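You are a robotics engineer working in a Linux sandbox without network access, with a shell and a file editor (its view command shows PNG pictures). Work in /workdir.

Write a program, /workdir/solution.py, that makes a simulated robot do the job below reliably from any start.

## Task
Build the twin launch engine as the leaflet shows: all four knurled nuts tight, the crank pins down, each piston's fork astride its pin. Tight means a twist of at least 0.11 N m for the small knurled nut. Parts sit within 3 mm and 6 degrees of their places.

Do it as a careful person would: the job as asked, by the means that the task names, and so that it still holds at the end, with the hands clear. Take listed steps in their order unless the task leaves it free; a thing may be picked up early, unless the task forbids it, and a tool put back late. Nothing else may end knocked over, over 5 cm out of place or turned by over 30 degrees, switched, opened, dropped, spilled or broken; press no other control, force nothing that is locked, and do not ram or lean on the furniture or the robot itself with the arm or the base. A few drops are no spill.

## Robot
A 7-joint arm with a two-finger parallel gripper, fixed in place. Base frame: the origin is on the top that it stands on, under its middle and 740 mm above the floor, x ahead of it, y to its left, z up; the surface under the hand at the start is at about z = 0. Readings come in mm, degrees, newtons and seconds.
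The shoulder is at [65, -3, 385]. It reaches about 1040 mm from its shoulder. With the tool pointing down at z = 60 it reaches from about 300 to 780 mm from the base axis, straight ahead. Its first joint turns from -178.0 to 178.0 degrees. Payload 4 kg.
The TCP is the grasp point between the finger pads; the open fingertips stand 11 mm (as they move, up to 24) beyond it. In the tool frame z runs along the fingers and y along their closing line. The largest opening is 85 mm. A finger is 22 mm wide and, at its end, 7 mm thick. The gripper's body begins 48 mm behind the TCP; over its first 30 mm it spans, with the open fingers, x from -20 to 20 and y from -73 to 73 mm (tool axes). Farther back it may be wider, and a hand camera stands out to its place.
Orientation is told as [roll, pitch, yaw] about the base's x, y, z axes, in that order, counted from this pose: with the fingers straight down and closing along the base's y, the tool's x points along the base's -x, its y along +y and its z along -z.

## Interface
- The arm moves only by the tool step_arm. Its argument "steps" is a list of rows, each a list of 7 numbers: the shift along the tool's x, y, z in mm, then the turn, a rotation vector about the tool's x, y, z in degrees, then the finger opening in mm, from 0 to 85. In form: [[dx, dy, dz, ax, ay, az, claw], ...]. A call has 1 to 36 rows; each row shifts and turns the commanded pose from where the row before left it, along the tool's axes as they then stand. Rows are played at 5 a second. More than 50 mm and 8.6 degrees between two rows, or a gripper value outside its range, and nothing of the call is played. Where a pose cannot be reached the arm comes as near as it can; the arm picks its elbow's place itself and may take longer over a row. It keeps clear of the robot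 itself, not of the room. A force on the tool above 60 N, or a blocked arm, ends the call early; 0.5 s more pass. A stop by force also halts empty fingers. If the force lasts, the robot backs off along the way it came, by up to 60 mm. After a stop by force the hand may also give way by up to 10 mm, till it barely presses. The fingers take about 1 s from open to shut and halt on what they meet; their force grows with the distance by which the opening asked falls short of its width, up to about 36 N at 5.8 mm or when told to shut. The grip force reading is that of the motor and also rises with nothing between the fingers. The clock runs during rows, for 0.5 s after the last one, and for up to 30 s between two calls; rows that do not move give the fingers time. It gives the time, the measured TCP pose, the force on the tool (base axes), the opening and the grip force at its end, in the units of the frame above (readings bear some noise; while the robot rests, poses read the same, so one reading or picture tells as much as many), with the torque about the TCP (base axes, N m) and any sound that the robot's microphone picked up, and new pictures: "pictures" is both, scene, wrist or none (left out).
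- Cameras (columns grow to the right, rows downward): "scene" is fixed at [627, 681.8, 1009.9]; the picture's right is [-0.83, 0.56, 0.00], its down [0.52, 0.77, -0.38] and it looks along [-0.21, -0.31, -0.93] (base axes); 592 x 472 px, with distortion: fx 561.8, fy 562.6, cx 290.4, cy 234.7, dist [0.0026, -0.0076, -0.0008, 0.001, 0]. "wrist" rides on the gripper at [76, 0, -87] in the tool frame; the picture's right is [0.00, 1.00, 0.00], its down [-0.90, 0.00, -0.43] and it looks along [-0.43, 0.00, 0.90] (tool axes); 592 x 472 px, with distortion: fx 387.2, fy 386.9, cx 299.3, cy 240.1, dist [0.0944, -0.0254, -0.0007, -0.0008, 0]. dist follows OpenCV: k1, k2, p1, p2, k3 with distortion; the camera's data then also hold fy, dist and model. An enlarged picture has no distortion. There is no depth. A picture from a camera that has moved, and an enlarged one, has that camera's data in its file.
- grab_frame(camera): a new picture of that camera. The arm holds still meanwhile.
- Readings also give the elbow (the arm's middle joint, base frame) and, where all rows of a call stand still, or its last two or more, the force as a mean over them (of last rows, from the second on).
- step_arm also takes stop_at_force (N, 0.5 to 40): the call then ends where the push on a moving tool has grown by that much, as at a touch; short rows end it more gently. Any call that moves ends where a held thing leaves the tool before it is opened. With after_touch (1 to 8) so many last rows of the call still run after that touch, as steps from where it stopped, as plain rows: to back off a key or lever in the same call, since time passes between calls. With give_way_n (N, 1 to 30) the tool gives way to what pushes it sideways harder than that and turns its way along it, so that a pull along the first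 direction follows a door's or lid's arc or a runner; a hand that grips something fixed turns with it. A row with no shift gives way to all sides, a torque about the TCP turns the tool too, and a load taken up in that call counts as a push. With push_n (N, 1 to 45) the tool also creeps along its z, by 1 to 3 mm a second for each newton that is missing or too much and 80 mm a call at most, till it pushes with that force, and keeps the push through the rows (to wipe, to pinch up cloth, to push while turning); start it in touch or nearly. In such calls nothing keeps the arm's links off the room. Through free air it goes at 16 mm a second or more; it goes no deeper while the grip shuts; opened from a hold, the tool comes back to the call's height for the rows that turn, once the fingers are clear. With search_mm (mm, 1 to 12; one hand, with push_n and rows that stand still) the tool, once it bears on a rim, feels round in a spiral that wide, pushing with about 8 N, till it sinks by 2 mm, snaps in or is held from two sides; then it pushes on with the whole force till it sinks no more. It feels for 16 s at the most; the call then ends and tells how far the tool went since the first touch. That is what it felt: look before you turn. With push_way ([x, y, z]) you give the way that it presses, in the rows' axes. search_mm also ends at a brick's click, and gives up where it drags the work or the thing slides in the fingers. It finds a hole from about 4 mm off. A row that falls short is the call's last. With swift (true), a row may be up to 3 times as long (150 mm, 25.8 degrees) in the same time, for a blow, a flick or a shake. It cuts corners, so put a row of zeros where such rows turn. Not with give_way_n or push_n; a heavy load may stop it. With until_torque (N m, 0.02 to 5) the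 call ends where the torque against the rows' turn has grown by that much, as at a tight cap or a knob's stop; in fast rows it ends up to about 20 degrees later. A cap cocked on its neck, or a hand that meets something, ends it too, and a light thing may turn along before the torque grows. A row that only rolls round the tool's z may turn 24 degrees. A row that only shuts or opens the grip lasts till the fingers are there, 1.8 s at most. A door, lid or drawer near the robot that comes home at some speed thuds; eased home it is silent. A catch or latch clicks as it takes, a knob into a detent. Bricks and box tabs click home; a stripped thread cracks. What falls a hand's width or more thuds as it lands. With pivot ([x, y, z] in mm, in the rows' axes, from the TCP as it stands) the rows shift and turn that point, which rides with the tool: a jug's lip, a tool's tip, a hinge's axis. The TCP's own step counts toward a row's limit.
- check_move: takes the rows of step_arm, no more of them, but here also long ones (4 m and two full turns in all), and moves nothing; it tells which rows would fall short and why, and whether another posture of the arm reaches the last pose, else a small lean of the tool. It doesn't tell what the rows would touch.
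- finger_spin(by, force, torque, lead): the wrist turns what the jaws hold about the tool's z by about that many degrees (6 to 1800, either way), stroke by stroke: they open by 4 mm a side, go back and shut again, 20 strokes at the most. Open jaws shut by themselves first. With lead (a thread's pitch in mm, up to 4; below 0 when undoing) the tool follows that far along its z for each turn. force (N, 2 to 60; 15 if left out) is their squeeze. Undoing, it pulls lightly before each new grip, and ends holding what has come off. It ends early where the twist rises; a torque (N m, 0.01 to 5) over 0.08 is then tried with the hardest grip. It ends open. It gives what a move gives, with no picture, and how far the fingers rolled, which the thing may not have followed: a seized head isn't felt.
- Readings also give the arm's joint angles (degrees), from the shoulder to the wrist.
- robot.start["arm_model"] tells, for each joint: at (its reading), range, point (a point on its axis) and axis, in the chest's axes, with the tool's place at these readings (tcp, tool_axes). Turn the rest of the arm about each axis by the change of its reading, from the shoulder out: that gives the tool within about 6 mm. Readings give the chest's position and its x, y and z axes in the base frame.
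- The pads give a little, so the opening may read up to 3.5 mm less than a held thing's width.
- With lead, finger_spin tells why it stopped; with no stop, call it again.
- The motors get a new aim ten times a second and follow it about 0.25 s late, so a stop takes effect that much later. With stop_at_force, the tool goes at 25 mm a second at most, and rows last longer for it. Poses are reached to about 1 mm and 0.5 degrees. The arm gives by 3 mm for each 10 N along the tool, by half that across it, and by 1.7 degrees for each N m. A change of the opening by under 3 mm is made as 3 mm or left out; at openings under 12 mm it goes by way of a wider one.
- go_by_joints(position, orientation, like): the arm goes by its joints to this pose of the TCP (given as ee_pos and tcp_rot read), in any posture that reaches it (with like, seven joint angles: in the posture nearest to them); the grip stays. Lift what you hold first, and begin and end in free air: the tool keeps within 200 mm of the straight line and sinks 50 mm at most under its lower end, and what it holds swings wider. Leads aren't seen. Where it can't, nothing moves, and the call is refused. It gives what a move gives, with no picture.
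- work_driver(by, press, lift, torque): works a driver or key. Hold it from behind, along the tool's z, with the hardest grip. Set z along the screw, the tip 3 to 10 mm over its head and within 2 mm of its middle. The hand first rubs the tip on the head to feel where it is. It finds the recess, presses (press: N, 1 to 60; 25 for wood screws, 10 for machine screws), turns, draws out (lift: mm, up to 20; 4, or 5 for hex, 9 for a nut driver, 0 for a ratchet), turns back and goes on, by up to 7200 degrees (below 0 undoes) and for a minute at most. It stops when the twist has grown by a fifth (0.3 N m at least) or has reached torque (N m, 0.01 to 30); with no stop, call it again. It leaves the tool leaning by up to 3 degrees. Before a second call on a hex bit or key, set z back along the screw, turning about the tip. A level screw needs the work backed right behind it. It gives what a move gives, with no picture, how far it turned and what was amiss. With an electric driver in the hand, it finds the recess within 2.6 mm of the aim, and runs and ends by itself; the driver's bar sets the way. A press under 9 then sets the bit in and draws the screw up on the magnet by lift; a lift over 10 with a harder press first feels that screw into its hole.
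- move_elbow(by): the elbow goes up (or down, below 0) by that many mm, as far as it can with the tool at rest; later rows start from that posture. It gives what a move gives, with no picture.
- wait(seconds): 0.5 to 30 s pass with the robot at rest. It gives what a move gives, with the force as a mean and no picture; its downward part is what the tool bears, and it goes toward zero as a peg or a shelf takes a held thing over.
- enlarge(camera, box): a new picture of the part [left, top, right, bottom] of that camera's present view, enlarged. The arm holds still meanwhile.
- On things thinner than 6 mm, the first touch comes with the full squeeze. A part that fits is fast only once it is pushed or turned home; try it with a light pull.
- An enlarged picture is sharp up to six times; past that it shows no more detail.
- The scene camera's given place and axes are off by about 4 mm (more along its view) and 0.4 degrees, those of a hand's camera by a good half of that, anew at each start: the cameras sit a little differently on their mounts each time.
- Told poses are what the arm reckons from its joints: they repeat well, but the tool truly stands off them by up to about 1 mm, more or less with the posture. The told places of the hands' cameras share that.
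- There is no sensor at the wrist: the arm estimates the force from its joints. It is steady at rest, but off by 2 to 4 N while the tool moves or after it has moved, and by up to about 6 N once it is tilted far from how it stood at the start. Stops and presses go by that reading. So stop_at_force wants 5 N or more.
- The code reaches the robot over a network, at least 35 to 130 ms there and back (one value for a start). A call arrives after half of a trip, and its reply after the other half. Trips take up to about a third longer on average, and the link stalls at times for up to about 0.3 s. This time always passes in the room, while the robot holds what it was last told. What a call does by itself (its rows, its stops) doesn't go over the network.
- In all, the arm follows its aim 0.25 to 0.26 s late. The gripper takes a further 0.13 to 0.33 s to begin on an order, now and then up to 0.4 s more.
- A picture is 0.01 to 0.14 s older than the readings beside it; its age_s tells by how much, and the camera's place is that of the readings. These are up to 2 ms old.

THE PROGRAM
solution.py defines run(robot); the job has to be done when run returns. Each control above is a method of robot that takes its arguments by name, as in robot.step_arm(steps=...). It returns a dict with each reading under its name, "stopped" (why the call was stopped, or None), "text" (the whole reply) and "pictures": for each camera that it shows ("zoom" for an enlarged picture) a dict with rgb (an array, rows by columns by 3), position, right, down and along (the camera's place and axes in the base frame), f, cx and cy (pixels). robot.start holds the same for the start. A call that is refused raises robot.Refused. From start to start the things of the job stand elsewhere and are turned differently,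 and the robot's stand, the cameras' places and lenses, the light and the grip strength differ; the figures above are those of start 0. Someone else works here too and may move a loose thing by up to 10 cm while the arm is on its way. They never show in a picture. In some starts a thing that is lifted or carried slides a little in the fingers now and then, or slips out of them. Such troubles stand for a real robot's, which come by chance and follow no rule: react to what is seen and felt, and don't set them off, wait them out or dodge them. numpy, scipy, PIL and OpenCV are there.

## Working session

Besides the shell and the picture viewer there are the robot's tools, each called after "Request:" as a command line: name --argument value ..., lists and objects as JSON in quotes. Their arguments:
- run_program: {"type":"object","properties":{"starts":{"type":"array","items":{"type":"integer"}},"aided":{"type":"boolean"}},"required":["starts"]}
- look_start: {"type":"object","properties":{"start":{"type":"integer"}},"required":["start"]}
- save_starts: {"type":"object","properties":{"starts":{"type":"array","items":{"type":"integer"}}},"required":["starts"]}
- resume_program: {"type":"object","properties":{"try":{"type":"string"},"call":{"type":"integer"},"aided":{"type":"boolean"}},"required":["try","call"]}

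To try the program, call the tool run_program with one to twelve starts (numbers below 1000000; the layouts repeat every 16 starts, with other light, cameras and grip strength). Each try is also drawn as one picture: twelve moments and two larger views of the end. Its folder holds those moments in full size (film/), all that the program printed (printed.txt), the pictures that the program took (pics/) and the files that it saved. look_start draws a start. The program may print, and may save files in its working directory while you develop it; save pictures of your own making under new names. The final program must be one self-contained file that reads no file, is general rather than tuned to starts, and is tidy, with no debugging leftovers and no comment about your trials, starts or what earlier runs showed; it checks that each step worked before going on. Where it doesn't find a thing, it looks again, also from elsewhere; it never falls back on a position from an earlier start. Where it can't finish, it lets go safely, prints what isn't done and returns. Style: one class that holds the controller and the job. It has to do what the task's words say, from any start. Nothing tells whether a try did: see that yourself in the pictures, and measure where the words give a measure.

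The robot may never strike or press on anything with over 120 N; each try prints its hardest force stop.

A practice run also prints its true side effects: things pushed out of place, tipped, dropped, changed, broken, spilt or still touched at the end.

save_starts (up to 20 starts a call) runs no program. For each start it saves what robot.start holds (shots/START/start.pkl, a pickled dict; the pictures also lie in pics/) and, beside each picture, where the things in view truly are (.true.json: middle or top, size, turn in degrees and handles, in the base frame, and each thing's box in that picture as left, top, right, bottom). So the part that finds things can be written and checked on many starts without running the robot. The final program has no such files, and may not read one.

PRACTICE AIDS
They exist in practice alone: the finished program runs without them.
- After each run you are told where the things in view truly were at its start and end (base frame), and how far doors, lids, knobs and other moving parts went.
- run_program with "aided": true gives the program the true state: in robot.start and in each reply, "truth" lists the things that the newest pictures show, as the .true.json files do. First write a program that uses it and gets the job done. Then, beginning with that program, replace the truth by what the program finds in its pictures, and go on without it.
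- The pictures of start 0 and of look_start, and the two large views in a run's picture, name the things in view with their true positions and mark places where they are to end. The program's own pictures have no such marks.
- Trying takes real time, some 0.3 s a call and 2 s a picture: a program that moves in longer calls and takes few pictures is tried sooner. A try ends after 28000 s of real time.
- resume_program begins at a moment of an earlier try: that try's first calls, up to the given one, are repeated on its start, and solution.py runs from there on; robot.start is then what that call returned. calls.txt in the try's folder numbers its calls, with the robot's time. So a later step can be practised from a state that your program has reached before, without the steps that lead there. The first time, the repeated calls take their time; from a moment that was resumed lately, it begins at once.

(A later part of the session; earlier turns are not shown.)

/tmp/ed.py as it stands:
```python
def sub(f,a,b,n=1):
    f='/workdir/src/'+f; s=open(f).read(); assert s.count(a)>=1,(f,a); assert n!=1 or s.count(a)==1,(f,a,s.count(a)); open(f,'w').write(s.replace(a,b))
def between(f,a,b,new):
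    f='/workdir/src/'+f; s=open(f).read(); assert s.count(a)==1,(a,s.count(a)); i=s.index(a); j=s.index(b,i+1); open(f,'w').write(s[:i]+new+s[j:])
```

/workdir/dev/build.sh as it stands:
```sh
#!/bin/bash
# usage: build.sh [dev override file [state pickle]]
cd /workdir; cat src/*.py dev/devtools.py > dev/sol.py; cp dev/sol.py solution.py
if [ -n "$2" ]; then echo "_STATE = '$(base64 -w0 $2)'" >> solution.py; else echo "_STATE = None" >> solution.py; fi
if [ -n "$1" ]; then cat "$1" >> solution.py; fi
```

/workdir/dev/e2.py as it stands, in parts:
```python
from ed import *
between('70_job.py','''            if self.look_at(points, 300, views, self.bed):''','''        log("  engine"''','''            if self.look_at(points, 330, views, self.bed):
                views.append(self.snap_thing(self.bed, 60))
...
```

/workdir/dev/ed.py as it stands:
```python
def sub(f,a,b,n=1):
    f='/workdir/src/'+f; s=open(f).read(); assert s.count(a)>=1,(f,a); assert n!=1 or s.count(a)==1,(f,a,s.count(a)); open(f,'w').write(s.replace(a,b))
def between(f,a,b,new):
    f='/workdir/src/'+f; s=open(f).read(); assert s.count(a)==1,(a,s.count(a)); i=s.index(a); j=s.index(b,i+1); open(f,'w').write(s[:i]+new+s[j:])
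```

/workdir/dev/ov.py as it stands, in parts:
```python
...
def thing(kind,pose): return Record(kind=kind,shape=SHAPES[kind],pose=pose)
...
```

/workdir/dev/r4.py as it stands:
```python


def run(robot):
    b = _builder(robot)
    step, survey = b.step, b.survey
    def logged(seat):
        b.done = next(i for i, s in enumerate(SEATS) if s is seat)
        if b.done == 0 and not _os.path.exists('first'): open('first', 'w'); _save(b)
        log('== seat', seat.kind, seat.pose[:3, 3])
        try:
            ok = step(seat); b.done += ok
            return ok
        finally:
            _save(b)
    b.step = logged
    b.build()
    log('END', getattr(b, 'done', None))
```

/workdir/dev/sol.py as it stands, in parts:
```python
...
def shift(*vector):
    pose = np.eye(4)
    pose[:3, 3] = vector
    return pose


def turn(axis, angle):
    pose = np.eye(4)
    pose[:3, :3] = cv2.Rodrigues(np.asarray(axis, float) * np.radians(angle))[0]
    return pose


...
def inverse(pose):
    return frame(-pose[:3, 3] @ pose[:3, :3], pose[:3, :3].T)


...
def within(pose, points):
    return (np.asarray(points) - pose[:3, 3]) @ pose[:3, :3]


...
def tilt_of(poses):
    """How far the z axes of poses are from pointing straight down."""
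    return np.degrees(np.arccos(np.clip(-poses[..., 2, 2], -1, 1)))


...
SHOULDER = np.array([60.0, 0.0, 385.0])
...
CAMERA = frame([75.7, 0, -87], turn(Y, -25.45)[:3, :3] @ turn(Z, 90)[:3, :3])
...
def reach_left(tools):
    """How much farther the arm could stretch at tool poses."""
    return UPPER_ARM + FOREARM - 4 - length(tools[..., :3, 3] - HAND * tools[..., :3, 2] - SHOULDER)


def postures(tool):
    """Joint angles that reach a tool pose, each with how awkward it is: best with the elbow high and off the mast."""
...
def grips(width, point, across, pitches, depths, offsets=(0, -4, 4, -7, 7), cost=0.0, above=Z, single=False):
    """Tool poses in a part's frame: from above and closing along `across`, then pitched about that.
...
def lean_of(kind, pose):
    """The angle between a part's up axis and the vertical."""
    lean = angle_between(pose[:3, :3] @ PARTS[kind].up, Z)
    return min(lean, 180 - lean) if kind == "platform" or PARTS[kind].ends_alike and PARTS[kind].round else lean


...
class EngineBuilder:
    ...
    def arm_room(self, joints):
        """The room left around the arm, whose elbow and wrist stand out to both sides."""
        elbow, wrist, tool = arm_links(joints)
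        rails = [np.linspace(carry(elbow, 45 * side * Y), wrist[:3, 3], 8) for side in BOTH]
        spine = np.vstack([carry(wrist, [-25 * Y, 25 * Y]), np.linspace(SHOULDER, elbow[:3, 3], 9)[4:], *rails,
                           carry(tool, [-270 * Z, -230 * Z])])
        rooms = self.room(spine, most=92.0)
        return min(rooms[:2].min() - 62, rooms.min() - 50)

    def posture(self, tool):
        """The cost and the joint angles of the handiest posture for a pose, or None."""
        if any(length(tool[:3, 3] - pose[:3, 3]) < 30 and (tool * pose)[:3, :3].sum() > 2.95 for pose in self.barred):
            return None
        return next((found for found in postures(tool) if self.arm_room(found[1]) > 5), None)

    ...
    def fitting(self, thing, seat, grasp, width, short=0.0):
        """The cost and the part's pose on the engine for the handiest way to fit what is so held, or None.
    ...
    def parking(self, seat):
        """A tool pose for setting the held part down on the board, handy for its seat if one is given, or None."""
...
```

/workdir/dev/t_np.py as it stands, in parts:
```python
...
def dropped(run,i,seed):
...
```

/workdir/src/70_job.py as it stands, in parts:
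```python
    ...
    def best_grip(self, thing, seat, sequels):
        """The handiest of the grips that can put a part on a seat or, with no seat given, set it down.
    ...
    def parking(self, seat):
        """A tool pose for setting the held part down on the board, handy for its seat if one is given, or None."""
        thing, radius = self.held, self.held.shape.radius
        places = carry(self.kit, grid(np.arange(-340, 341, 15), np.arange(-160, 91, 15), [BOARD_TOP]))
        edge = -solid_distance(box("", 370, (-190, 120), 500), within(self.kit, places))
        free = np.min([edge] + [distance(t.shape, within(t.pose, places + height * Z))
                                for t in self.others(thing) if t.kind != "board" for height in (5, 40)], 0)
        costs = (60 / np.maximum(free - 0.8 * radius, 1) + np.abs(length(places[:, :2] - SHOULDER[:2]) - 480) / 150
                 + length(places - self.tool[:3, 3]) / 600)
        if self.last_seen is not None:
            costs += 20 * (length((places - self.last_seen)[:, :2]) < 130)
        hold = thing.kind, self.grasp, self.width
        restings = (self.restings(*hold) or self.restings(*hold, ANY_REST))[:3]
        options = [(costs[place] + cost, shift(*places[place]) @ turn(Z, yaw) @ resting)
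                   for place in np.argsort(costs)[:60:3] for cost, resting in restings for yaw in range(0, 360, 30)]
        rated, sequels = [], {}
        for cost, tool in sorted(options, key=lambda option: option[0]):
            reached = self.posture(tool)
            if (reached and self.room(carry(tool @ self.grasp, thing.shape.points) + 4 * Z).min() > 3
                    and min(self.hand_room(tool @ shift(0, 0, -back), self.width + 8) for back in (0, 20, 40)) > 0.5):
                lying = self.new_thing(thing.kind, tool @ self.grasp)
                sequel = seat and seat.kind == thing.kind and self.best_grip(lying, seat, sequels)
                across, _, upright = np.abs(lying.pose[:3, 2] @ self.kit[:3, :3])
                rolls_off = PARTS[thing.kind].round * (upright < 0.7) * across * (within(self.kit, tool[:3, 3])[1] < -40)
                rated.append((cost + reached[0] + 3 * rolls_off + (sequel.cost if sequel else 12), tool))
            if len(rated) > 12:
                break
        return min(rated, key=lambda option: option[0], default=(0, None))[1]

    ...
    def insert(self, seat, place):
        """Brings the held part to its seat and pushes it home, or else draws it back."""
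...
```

```bash
cd /workdir/dev; export OMP_NUM_THREADS=1 OPENBLAS_NUM_THREADS=1; cp sol.py /tmp/sol_new.py; sed -i 's/rooms\[:2\].min() - 62/rooms[:2].min() - 50/; s/\[-25 \* Y, 25 \* Y\]/[-35 * Y, 35 * Y]/' sol.py; (python t_drop.py 11 15 ../runs/055_start83 ../runs/052_start77 & python t_drop.py 11 15 ../runs/052_start92; wait); cp /tmp/sol_new.py sol.py; cat ../src/25_parts.py | sed -n 1,152p
```

```text
L3 33s 15pis[234, 73]l89: pick30 park pick2 park pick2 park pick2 park pick2 park pick2 park FAILED 33s
L12 86s 15pis[133, 94]l89: pick30 park pick15 park pick15 park pick15 park pick15 park pick15 park FAILED 86s
L13 81s 15pis[253, 118]l89: pick29 WAY-held WAY-held WAY-held WAY-held WAY-held WAY-held FAILED 81s


# ---------------------------------------------------------------- grips and seats

def grips(width, point, across, pitches, depths, offsets=(0, -4, 4, -7, 7), cost=0.0, above=Z, single=False):
    """Tool poses in a part's frame: from above and closing along `across`, then pitched about that.

    The fingertips reach a depth beyond the point, and the pads stand off its middle by an offset.
    A single grip does not repeat with the turns that leave the part alike.
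    """
    plain = frame(point, np.array([np.cross(above, across), across, -above]).T)
    return [Record(pose=plain @ turn(Y, pitch) @ shift(offset, 0, depth - fingertip(width)), width=width, single=single,
                   contact=np.array([-offset, 0, fingertip(width) - depth]), cost=cost + abs(offset) / 8 + 0.4 * number)
            for pitch in pitches for number, depth in enumerate(depths) for offset in offsets]


def crank_grips():
    """By the sleeve; else across a pair of webs, or along both pairs on the side of the pins."""
    found = []
    for side in BOTH:
        found += grips(19.8, (0, 0, 0), side * Y, (0, -12, 12), (6, 3.5), (0,))
        found += grips(69.8, (0, 0, -12), side * X, range(-90, 91, 6), (5,), (-5.5, 5.5), 1.5, single=True)
        for x, roll in itertools.product((-24, 24), (0, 80, -80)):
            _, across, above = turn(X, roll)[:3, :3].T
            width = 26.7 if roll else 19.6
            found += grips(width, (x, 0, -3.6 * bool(roll)), side * across, (0,), (5,), (0,), 1.5, above, True)
    return found


def piston_grips():
    """By the top of the tail rod; else, only to move it when it lies, anywhere along it."""
    found = []
    for angle in range(0, 180, 15):
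        across = carry(turn(Z, angle), Y)
        found += grips(8, (0, 0, 143), across, HALF_TURN, (6, 3), (0, -6, 6), min(angle, 180 - angle) / 90)
        for width, height in ((8, 120), (19.9, 96), (7, 72), (7, 50)):
            found += grips(width, (0, 0, height), across, (-90, 90), (3,), (0,), 2)
    return found


def spins(axis, step, flips=False):
    return np.array([turn(axis, angle) @ flip for angle in np.arange(0, 360, step)
                     for flip in (np.eye(4), turn(X, 180))[:1 + flips]])


HALF_TURN, FULL_TURN = range(-90, 91, 15), range(-180, 180, 15)
ANY_REST = [(lean, 45, 0) for lean in (0, 90, 180)]

# For each kind of part:
#   axis, round, ends_alike: its main axis, and its symmetry about and along that axis
#   lies, lies_oddly: the pitch of that axis and the roll about it, plainly or against something
#   alike: the turns that leave it as it is, as far as gripping and fitting go
#   rests: the leans of its up axis at which it may be set down, with their tolerance and cost
PARTS = {
    "crank": Record(
        count=1, axis=0, round=False, ends_alike=False, alike=spins(X, 7.5), up=X, rests=[(90, 8, 0)],
        lies=[(0, 0), (0, 78), (0, -78)], lies_oddly=((0, 7, -7, 15, -15, 23, -23, 32, -32), (0, 78, -78)),
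        grips=crank_grips()),
    "platform": Record(
        count=1, axis=0, round=False, ends_alike=True, alike=spins(Z, 180, True), up=Z, rests=[(0, 12, 0)],
        lies=[(0, 0)], lies_oddly=((0, 10, 20, 30), (0, 15, -15, 30, -30, 90)),
        grips=[grip for x in (0, -20, 20)
               for grip in grips(56, (x, 0, 0), Y, range(-45, 46, 15), (7, 3), (0, -6, 6), abs(x) / 15)]),
    "piston": Record(
        count=2, axis=2, round=False, ends_alike=False, alike=spins(Z, 180), up=Z, rests=[(90, 10, 0)],
        lies=[(3, 90)], lies_oddly=((4, -7, 15, -15, 25, -25, 35, -35), (90, 0)),
        grips=piston_grips()),
    "wheel": Record(
        count=1, axis=2, round=True, ends_alike=True, alike=spins(Z, 7.5, True), up=Z, rests=[(90, 4, 0), (0, 10, 6)],
        lies=[(0, 0), (90, 0)], lies_oddly=(range(0, 91, 15), (0,)),
        grips=grips(71.8, (0, 0, 0), Y, HALF_TURN, (8, 5))),
    "pillar": Record(
        count=4, axis=2, round=True, ends_alike=True, alike=spins(Z, 15, True), up=Z, rests=[(90, 10, 0)],
        lies=[(0, 0)], lies_oddly=((0, 10, 20, 30, 42, 55, 90), (0,)),
        grips=grips(12, (0, 0, 30), Y, HALF_TURN, (8, 4, 1.5), (0, -6, 6))
        + [grip for z in (0, 8, 16) for grip in grips(12, (0, 0, z), Y, (-90, 90), (4, 1.5), (0,), 3)]),
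    "cylinder": Record(
        count=2, axis=2, round=True, ends_alike=False, alike=spins(Z, 15), up=Z, rests=[(0, 8, 0), (90, 10, 6)],
        lies=[(90, 0), (0, 0)], lies_oddly=(HALF_TURN, (0,)),
        grips=grips(37, (0, 0, 42), Y, FULL_TURN, (9,), (0,)) + grips(37, (0, 0, 19), Y, FULL_TURN, (8,), (0,), 1)),
    "keep": Record(
        count=2, axis=1, round=False, ends_alike=True, alike=spins(Z, 180), up=Z, rests=[(0, 32, 0), (90, 20, 6)],
        lies=[(0, 0), (0, 90), (0, -90)], lies_oddly=((0, 12, 24), (0, 22, -22, 90, -90, 180)),
        grips=grips(57.7, (0, 0, 0), Y, FULL_TURN, (3.5, 1.5)) + [
            grip for y in (-20, 20, 0) for grip in grips(15.7, (0, y, 0), X, HALF_TURN, (3.5, 1.5), cost=0.5)]),
    "head": Record(
        count=2, axis=2, round=True, ends_alike=False, alike=spins(Z, 15), up=Z, rests=[(0, 25, 0), (90, 45, 6)],
        lies=[(90, 0)], lies_oddly=(HALF_TURN, (0,)),
        grips=grips(18, (0, 0, 16.5), Y, HALF_TURN, (4, 2)) + grips(38, (0, 0, 8.5), Y, FULL_TURN, (5, 2), cost=1)),
    "nut": Record(
        count=4, axis=2, round=True, ends_alike=False, alike=spins(Z, 15), up=Z, rests=[(0, 25, 0), (90, 20, 6)],
        lies=[(90, 0)], lies_oddly=((-90, 0, 45, 68), (0,)),
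        grips=grips(16.9, (0, 0, 1), Y, FULL_TURN, (2.6, 4.5))
        + grips(16.9, (0, 0, 1), Y, (-165, 165), (0.5, -0.5), (0, -2, 2), 0.5)),
}


def seat(kind, place, entries, guides, mouth, way=-Z, pose=np.eye(4), proud=0.0):
    """Where a part belongs on the engine, and the way that it goes on.

    Pushed on, it stays proud of its place by so much; entries tell how far before that it meets its
    guides, and mouth at what height these are best seen. It may drop the last bit by its own weight.
    """
    return Record(kind=kind, pose=shift(*place) @ pose, entries=entries, guides=guides, mouth=mouth, way=way,
                  proud=proud, drop=-way[2] * min(entries[-1] / 4, 5))


PITCH = 0.8
SEATS = ([seat("crank", (0, 0, SHAFT_HEIGHT), [24], ("bed",), 66)]
         + [seat("keep", (62 * a, 0, 71.85), [23], ("bed",), 72) for a in BOTH]
         + [seat("nut", (*at, 83.7), [5.5], ("bed", "keep"), 84, proud=5.5) for at in STUDS]
         + [seat("wheel", (90.8, 0, SHAFT_HEIGHT), [28], ("bed", "keep"), 66, -X, turn(Y, 90))]
         + [seat("pillar", (*at, 84.8), [8], ("bed",), 55) for at in SOCKETS]
         + [seat("platform", (0, 0, 129.3), [8], ("bed", "pillar"), 130)]
         + [seat("cylinder", (24 * a, 0, 127.3), [7], ("platform",), 135) for a in BOTH]
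         + [seat("piston", (24 * a, 0, 48), [131, 43], ("platform", "cylinder"), 175) for a in BOTH]
         + [seat("head", (24 * a, 0, 172.3), [25], ("platform", "cylinder"), 175) for a in BOTH])


def lean_of(kind, pose):
    """The angle between a part's up axis and the vertical."""
    lean = angle_between(pose[:3, :3] @ PARTS[kind].up, Z)
    return min(lean, 180 - lean) if kind == "platform" or PARTS[kind].ends_alike and PARTS[kind].round else lean


def nearest_alike(kind, pose, model):
    """The same part in the same place, with its frame turned as near to the model's as symmetry allows."""
    if kind != "crank":
        pose = max((pose @ alike for alike in PARTS[kind].alike), key=lambda p: (p * model)[:3, :3].sum())
    if PARTS[kind].round:
        x, y, _ = model[:3, 0] @ pose[:3, :3]
        pose = pose @ turn(Z, np.degrees(np.arctan2(y, x)))
    return pose


def misfit(kind, pose, model):
    """How far a part is from a pose, in mm and in degrees."""
    pose, middle = nearest_alike(kind, pose, model), SHAPES[kind].middle * (kind != "crank")
    return length(carry(pose, middle) - carry(model, middle)), length(turn_vector(pose[:3, :3] @ model[:3, :3].T))


def squared(kind, pose):
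    """The pose set exactly upright or flat if it is nearly so, else None."""
    up = pose[2, :3]
    plain = np.eye(3)[np.abs(up).argmax()] * np.sign(up)
    if PARTS[kind].round and abs(up[2]) < 0.5:
        plain = unit(up * (1, 1, 0))
    angle = angle_between(up, plain)
    if angle > 7 or kind == "crank":
        return None
    middle = SHAPES[kind].middle
    return pose @ shift(*middle) @ turn(unit(np.cross(plain, up)), angle) @ shift(*-middle)
```

```bash
cd /workdir/dev; export OMP_NUM_THREADS=1 OPENBLAS_NUM_THREADS=1; cat > t_pis.py <<'E'
from t_np import *
for run in sys.argv[1:]:
  for i in (15,16):
    b,t,seat,rng=dropped('../runs/'+run,i,11)
    out=[]
    for pitch in (15,30,45,60):
      for yaw in (0,180):
        g=grips(8,(0,0,143),Y,(pitch+15,),(6,),(0,))[0]
        tool=b.bed.pose@seat.pose@turn(Z,yaw)@g.pose; back=shift(0,0,143)@tool
        def st(tool):
            p=postures(tool)
            if not p: return 'noIK(%.0f)'%reach_left(tool)
            return 'ok' if b.posture(tool) else 'arm%.0f'%max(b.arm_room(q) for _,q in p)
        out.append(f'{pitch+15}/{yaw}:{st(tool)},{st(back)},cam{tilt_of(tool@CAMERA):.0f},{"FIT" if b.fitting(t,seat,inverse(g.pose),8) else "-"}')
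    print(run,i,within(b.kit,SHOULDER).round(),' '.join(out))
E
python t_pis.py 055_start83 052_start92 052_start77
```

```text
055_start83 15 [283. 327. 385.] 30/0:ok,ok,cam5,FIT 30/180:ok,ok,cam5,FIT 45/0:ok,ok,cam20,FIT 45/180:ok,ok,cam20,FIT 60/0:ok,ok,cam35,- 60/180:ok,noIK(47),cam35,- 75/0:ok,ok,cam50,- 75/180:noIK(19),noIK(27),cam50,-
055_start83 16 [283. 327. 385.] 30/0:ok,ok,cam5,FIT 30/180:ok,ok,cam5,FIT 45/0:ok,ok,cam20,FIT 45/180:ok,ok,cam20,FIT 60/0:ok,ok,cam35,- 60/180:ok,ok,cam35,- 75/0:ok,ok,cam50,FIT 75/180:noIK(61),noIK(69),cam50,FIT
052_start92 15 [284. 277. 385.] 30/0:ok,ok,cam5,FIT 30/180:ok,ok,cam5,FIT 45/0:ok,ok,cam20,FIT 45/180:ok,ok,cam20,FIT 60/0:ok,ok,cam35,- 60/180:ok,noIK(68),cam35,- 75/0:ok,ok,cam50,- 75/180:noIK(39),noIK(47),cam50,-
052_start92 16 [284. 277. 385.] 30/0:ok,ok,cam5,FIT 30/180:ok,ok,cam5,FIT 45/0:ok,ok,cam20,FIT 45/180:ok,ok,cam20,FIT 60/0:ok,ok,cam35,- 60/180:ok,ok,cam35,- 75/0:ok,ok,cam50,FIT 75/180:ok,noIK(90),cam50,FIT
052_start77 15 [316. 369. 385.] 30/0:ok,ok,cam4,FIT 30/180:ok,ok,cam5,FIT 45/0:ok,ok,cam19,FIT 45/180:ok,noIK(28),cam20,FIT 60/0:ok,ok,cam34,- 60/180:noIK(6),noIK(-2),cam35,- 75/0:ok,ok,cam49,- 75/180:noIK(-29),noIK(-22),cam50,-
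052_start77 16 [316. 369. 385.] 30/0:ok,ok,cam4,FIT 30/180:ok,ok,cam5,FIT 45/0:ok,ok,cam19,FIT 45/180:ok,ok,cam20,FIT 60/0:ok,ok,cam34,- 60/180:ok,noIK(39),cam35,- 75/0:ok,ok,cam49,FIT 75/180:noIK(12),noIK(19),cam50,FIT
```

```bash
cd /workdir; python - <<'E'
import sys; sys.path.insert(0,'/workdir/dev')
from ed import *
sub('70_job.py','''        rated, sequels = [], {}
''','''        rated, sequels, wanted = [], {}, seat is not None and seat.kind == thing.kind
        enough = 70 if wanted and thing.kind in ("piston", "pillar") else 12
''')
sub('70_job.py','''sequel = seat and seat.kind == thing.kind and self.best_grip(lying, seat, sequels)
''','''sequel = wanted and self.best_grip(lying, seat, sequels)
                enough = 12 if sequel else enough
''')
sub('70_job.py','''            if len(rated) > 12:
                break
        return min(rated, key=lambda option: option[0], default=(0, None))[1]''','''            if len(rated) > enough:
                break
        return min(rated, key=lambda option: option[0], default=(0, None))[1]''')
E
dev/build.sh dev/r4.py; cd dev; export OMP_NUM_THREADS=1 OPENBLAS_NUM_THREADS=1; (python t_drop.py 11 15 ../runs/055_start83  & python t_drop.py 11 15 ../runs/052_start92; wait)
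```

```text
L3 39s 15pis[234, 73]l89: pick30 park pick2 park pick2 park pick2 park pick2 park pick2 park FAILED 39s
L12 80s 15pis[133, 94]l89: pick30 park pick15 park pick15 park pick15 park pick15 park pick15 park FAILED 80s
```

```bash
cd /workdir/dev; export OMP_NUM_THREADS=1 OPENBLAS_NUM_THREADS=1; cat > t_pis2.py <<'E'
from t_np import *
b,t,seat,rng=dropped('../runs/'+sys.argv[1],15,11)
b.snap_thing=lambda thing,m=0: Record(pose=b.tool@CAMERA)
b.grip_holds=lambda: True
print(lean_of('piston',t.pose), t.pose[2,:3])
plan=b.plan(t,seat); b.held,b.grasp,b.width=t,inverse(plan.tool)@t.pose,plan.width
b.robot.tool=b.tool=b.aim=plan.tool
print(plan.tool[:3,3]-t.pose[:3,3], within(t.pose,plan.tool[:3,3]))
bg=b.best_grip
def spy(lying,seat,seq):
    r=bg(lying,seat,seq); ok=[n for n,v in seq.items() if v]
    print(within(b.kit,lying.pose[:3,3]).round(), (lying.pose[:3,2]@b.kit[:3,:3]).round(2), lying.pose[2,:3].round(2), len(seq), len(ok), r and r.cost)
    return r
b.best_grip=spy
b.parking(seat)
E
python t_pis2.py 055_start83 | head -30
```

```text
89.12095808953536 [ 0.   -1.    0.02]
[ -71.73 -123.75   18.19] [ -9.24 -16.   143.  ]
[323. -37.  22.] [-0.71 -0.7   0.  ] [-0.5  -0.87  0.  ] 440 41 None
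[293. -20.  22.] [-0.26 -0.96  0.  ] [-0.5  -0.87  0.  ] 464 44 None
[258. -19.  22.] [ 0.25 -0.97  0.  ] [-0.5  -0.87  0.  ] 492 47 None
[227. -37.  22.] [ 0.7  -0.71 -0.  ] [-0.5  -0.87  0.  ] 524 71 None
[210. -67.  22.] [ 0.96 -0.26 -0.  ] [-0.5  -0.87  0.  ] 540 85 None
[ 209. -102.   22.] [ 0.97  0.25 -0.  ] [-0.5  -0.87  0.  ] 540 85 None
[ 227. -133.   22.] [ 0.71  0.7  -0.  ] [-0.5  -0.87  0.  ] 540 85 None
[ 292. -151.   22.] [-0.25  0.97 -0.  ] [-0.5  -0.87  0.  ] 540 85 None
[ 323. -133.   22.] [-0.7   0.71  0.  ] [-0.5  -0.87  0.  ] 540 85 None
[ 340. -103.   22.] [-0.96  0.26  0.  ] [-0.5  -0.87  0.  ] 540 85 None
[341. -68.  22.] [-0.97 -0.25  0.  ] [-0.5  -0.87  0.  ] 540 85 None
[308.  -7.  22.] [-0.71 -0.7   0.  ] [-0.5  -0.87  0.  ] 540 85 None
[278.  10.  22.] [-0.26 -0.96  0.  ] [-0.5  -0.87  0.  ] 540 85 None
[243.  11.  22.] [ 0.25 -0.97  0.  ] [-0.5  -0.87  0.  ] 540 85 None
[212.  -7.  22.] [ 0.7  -0.71 -0.  ] [-0.5  -0.87  0.  ] 540 85 13.427311772667208
```

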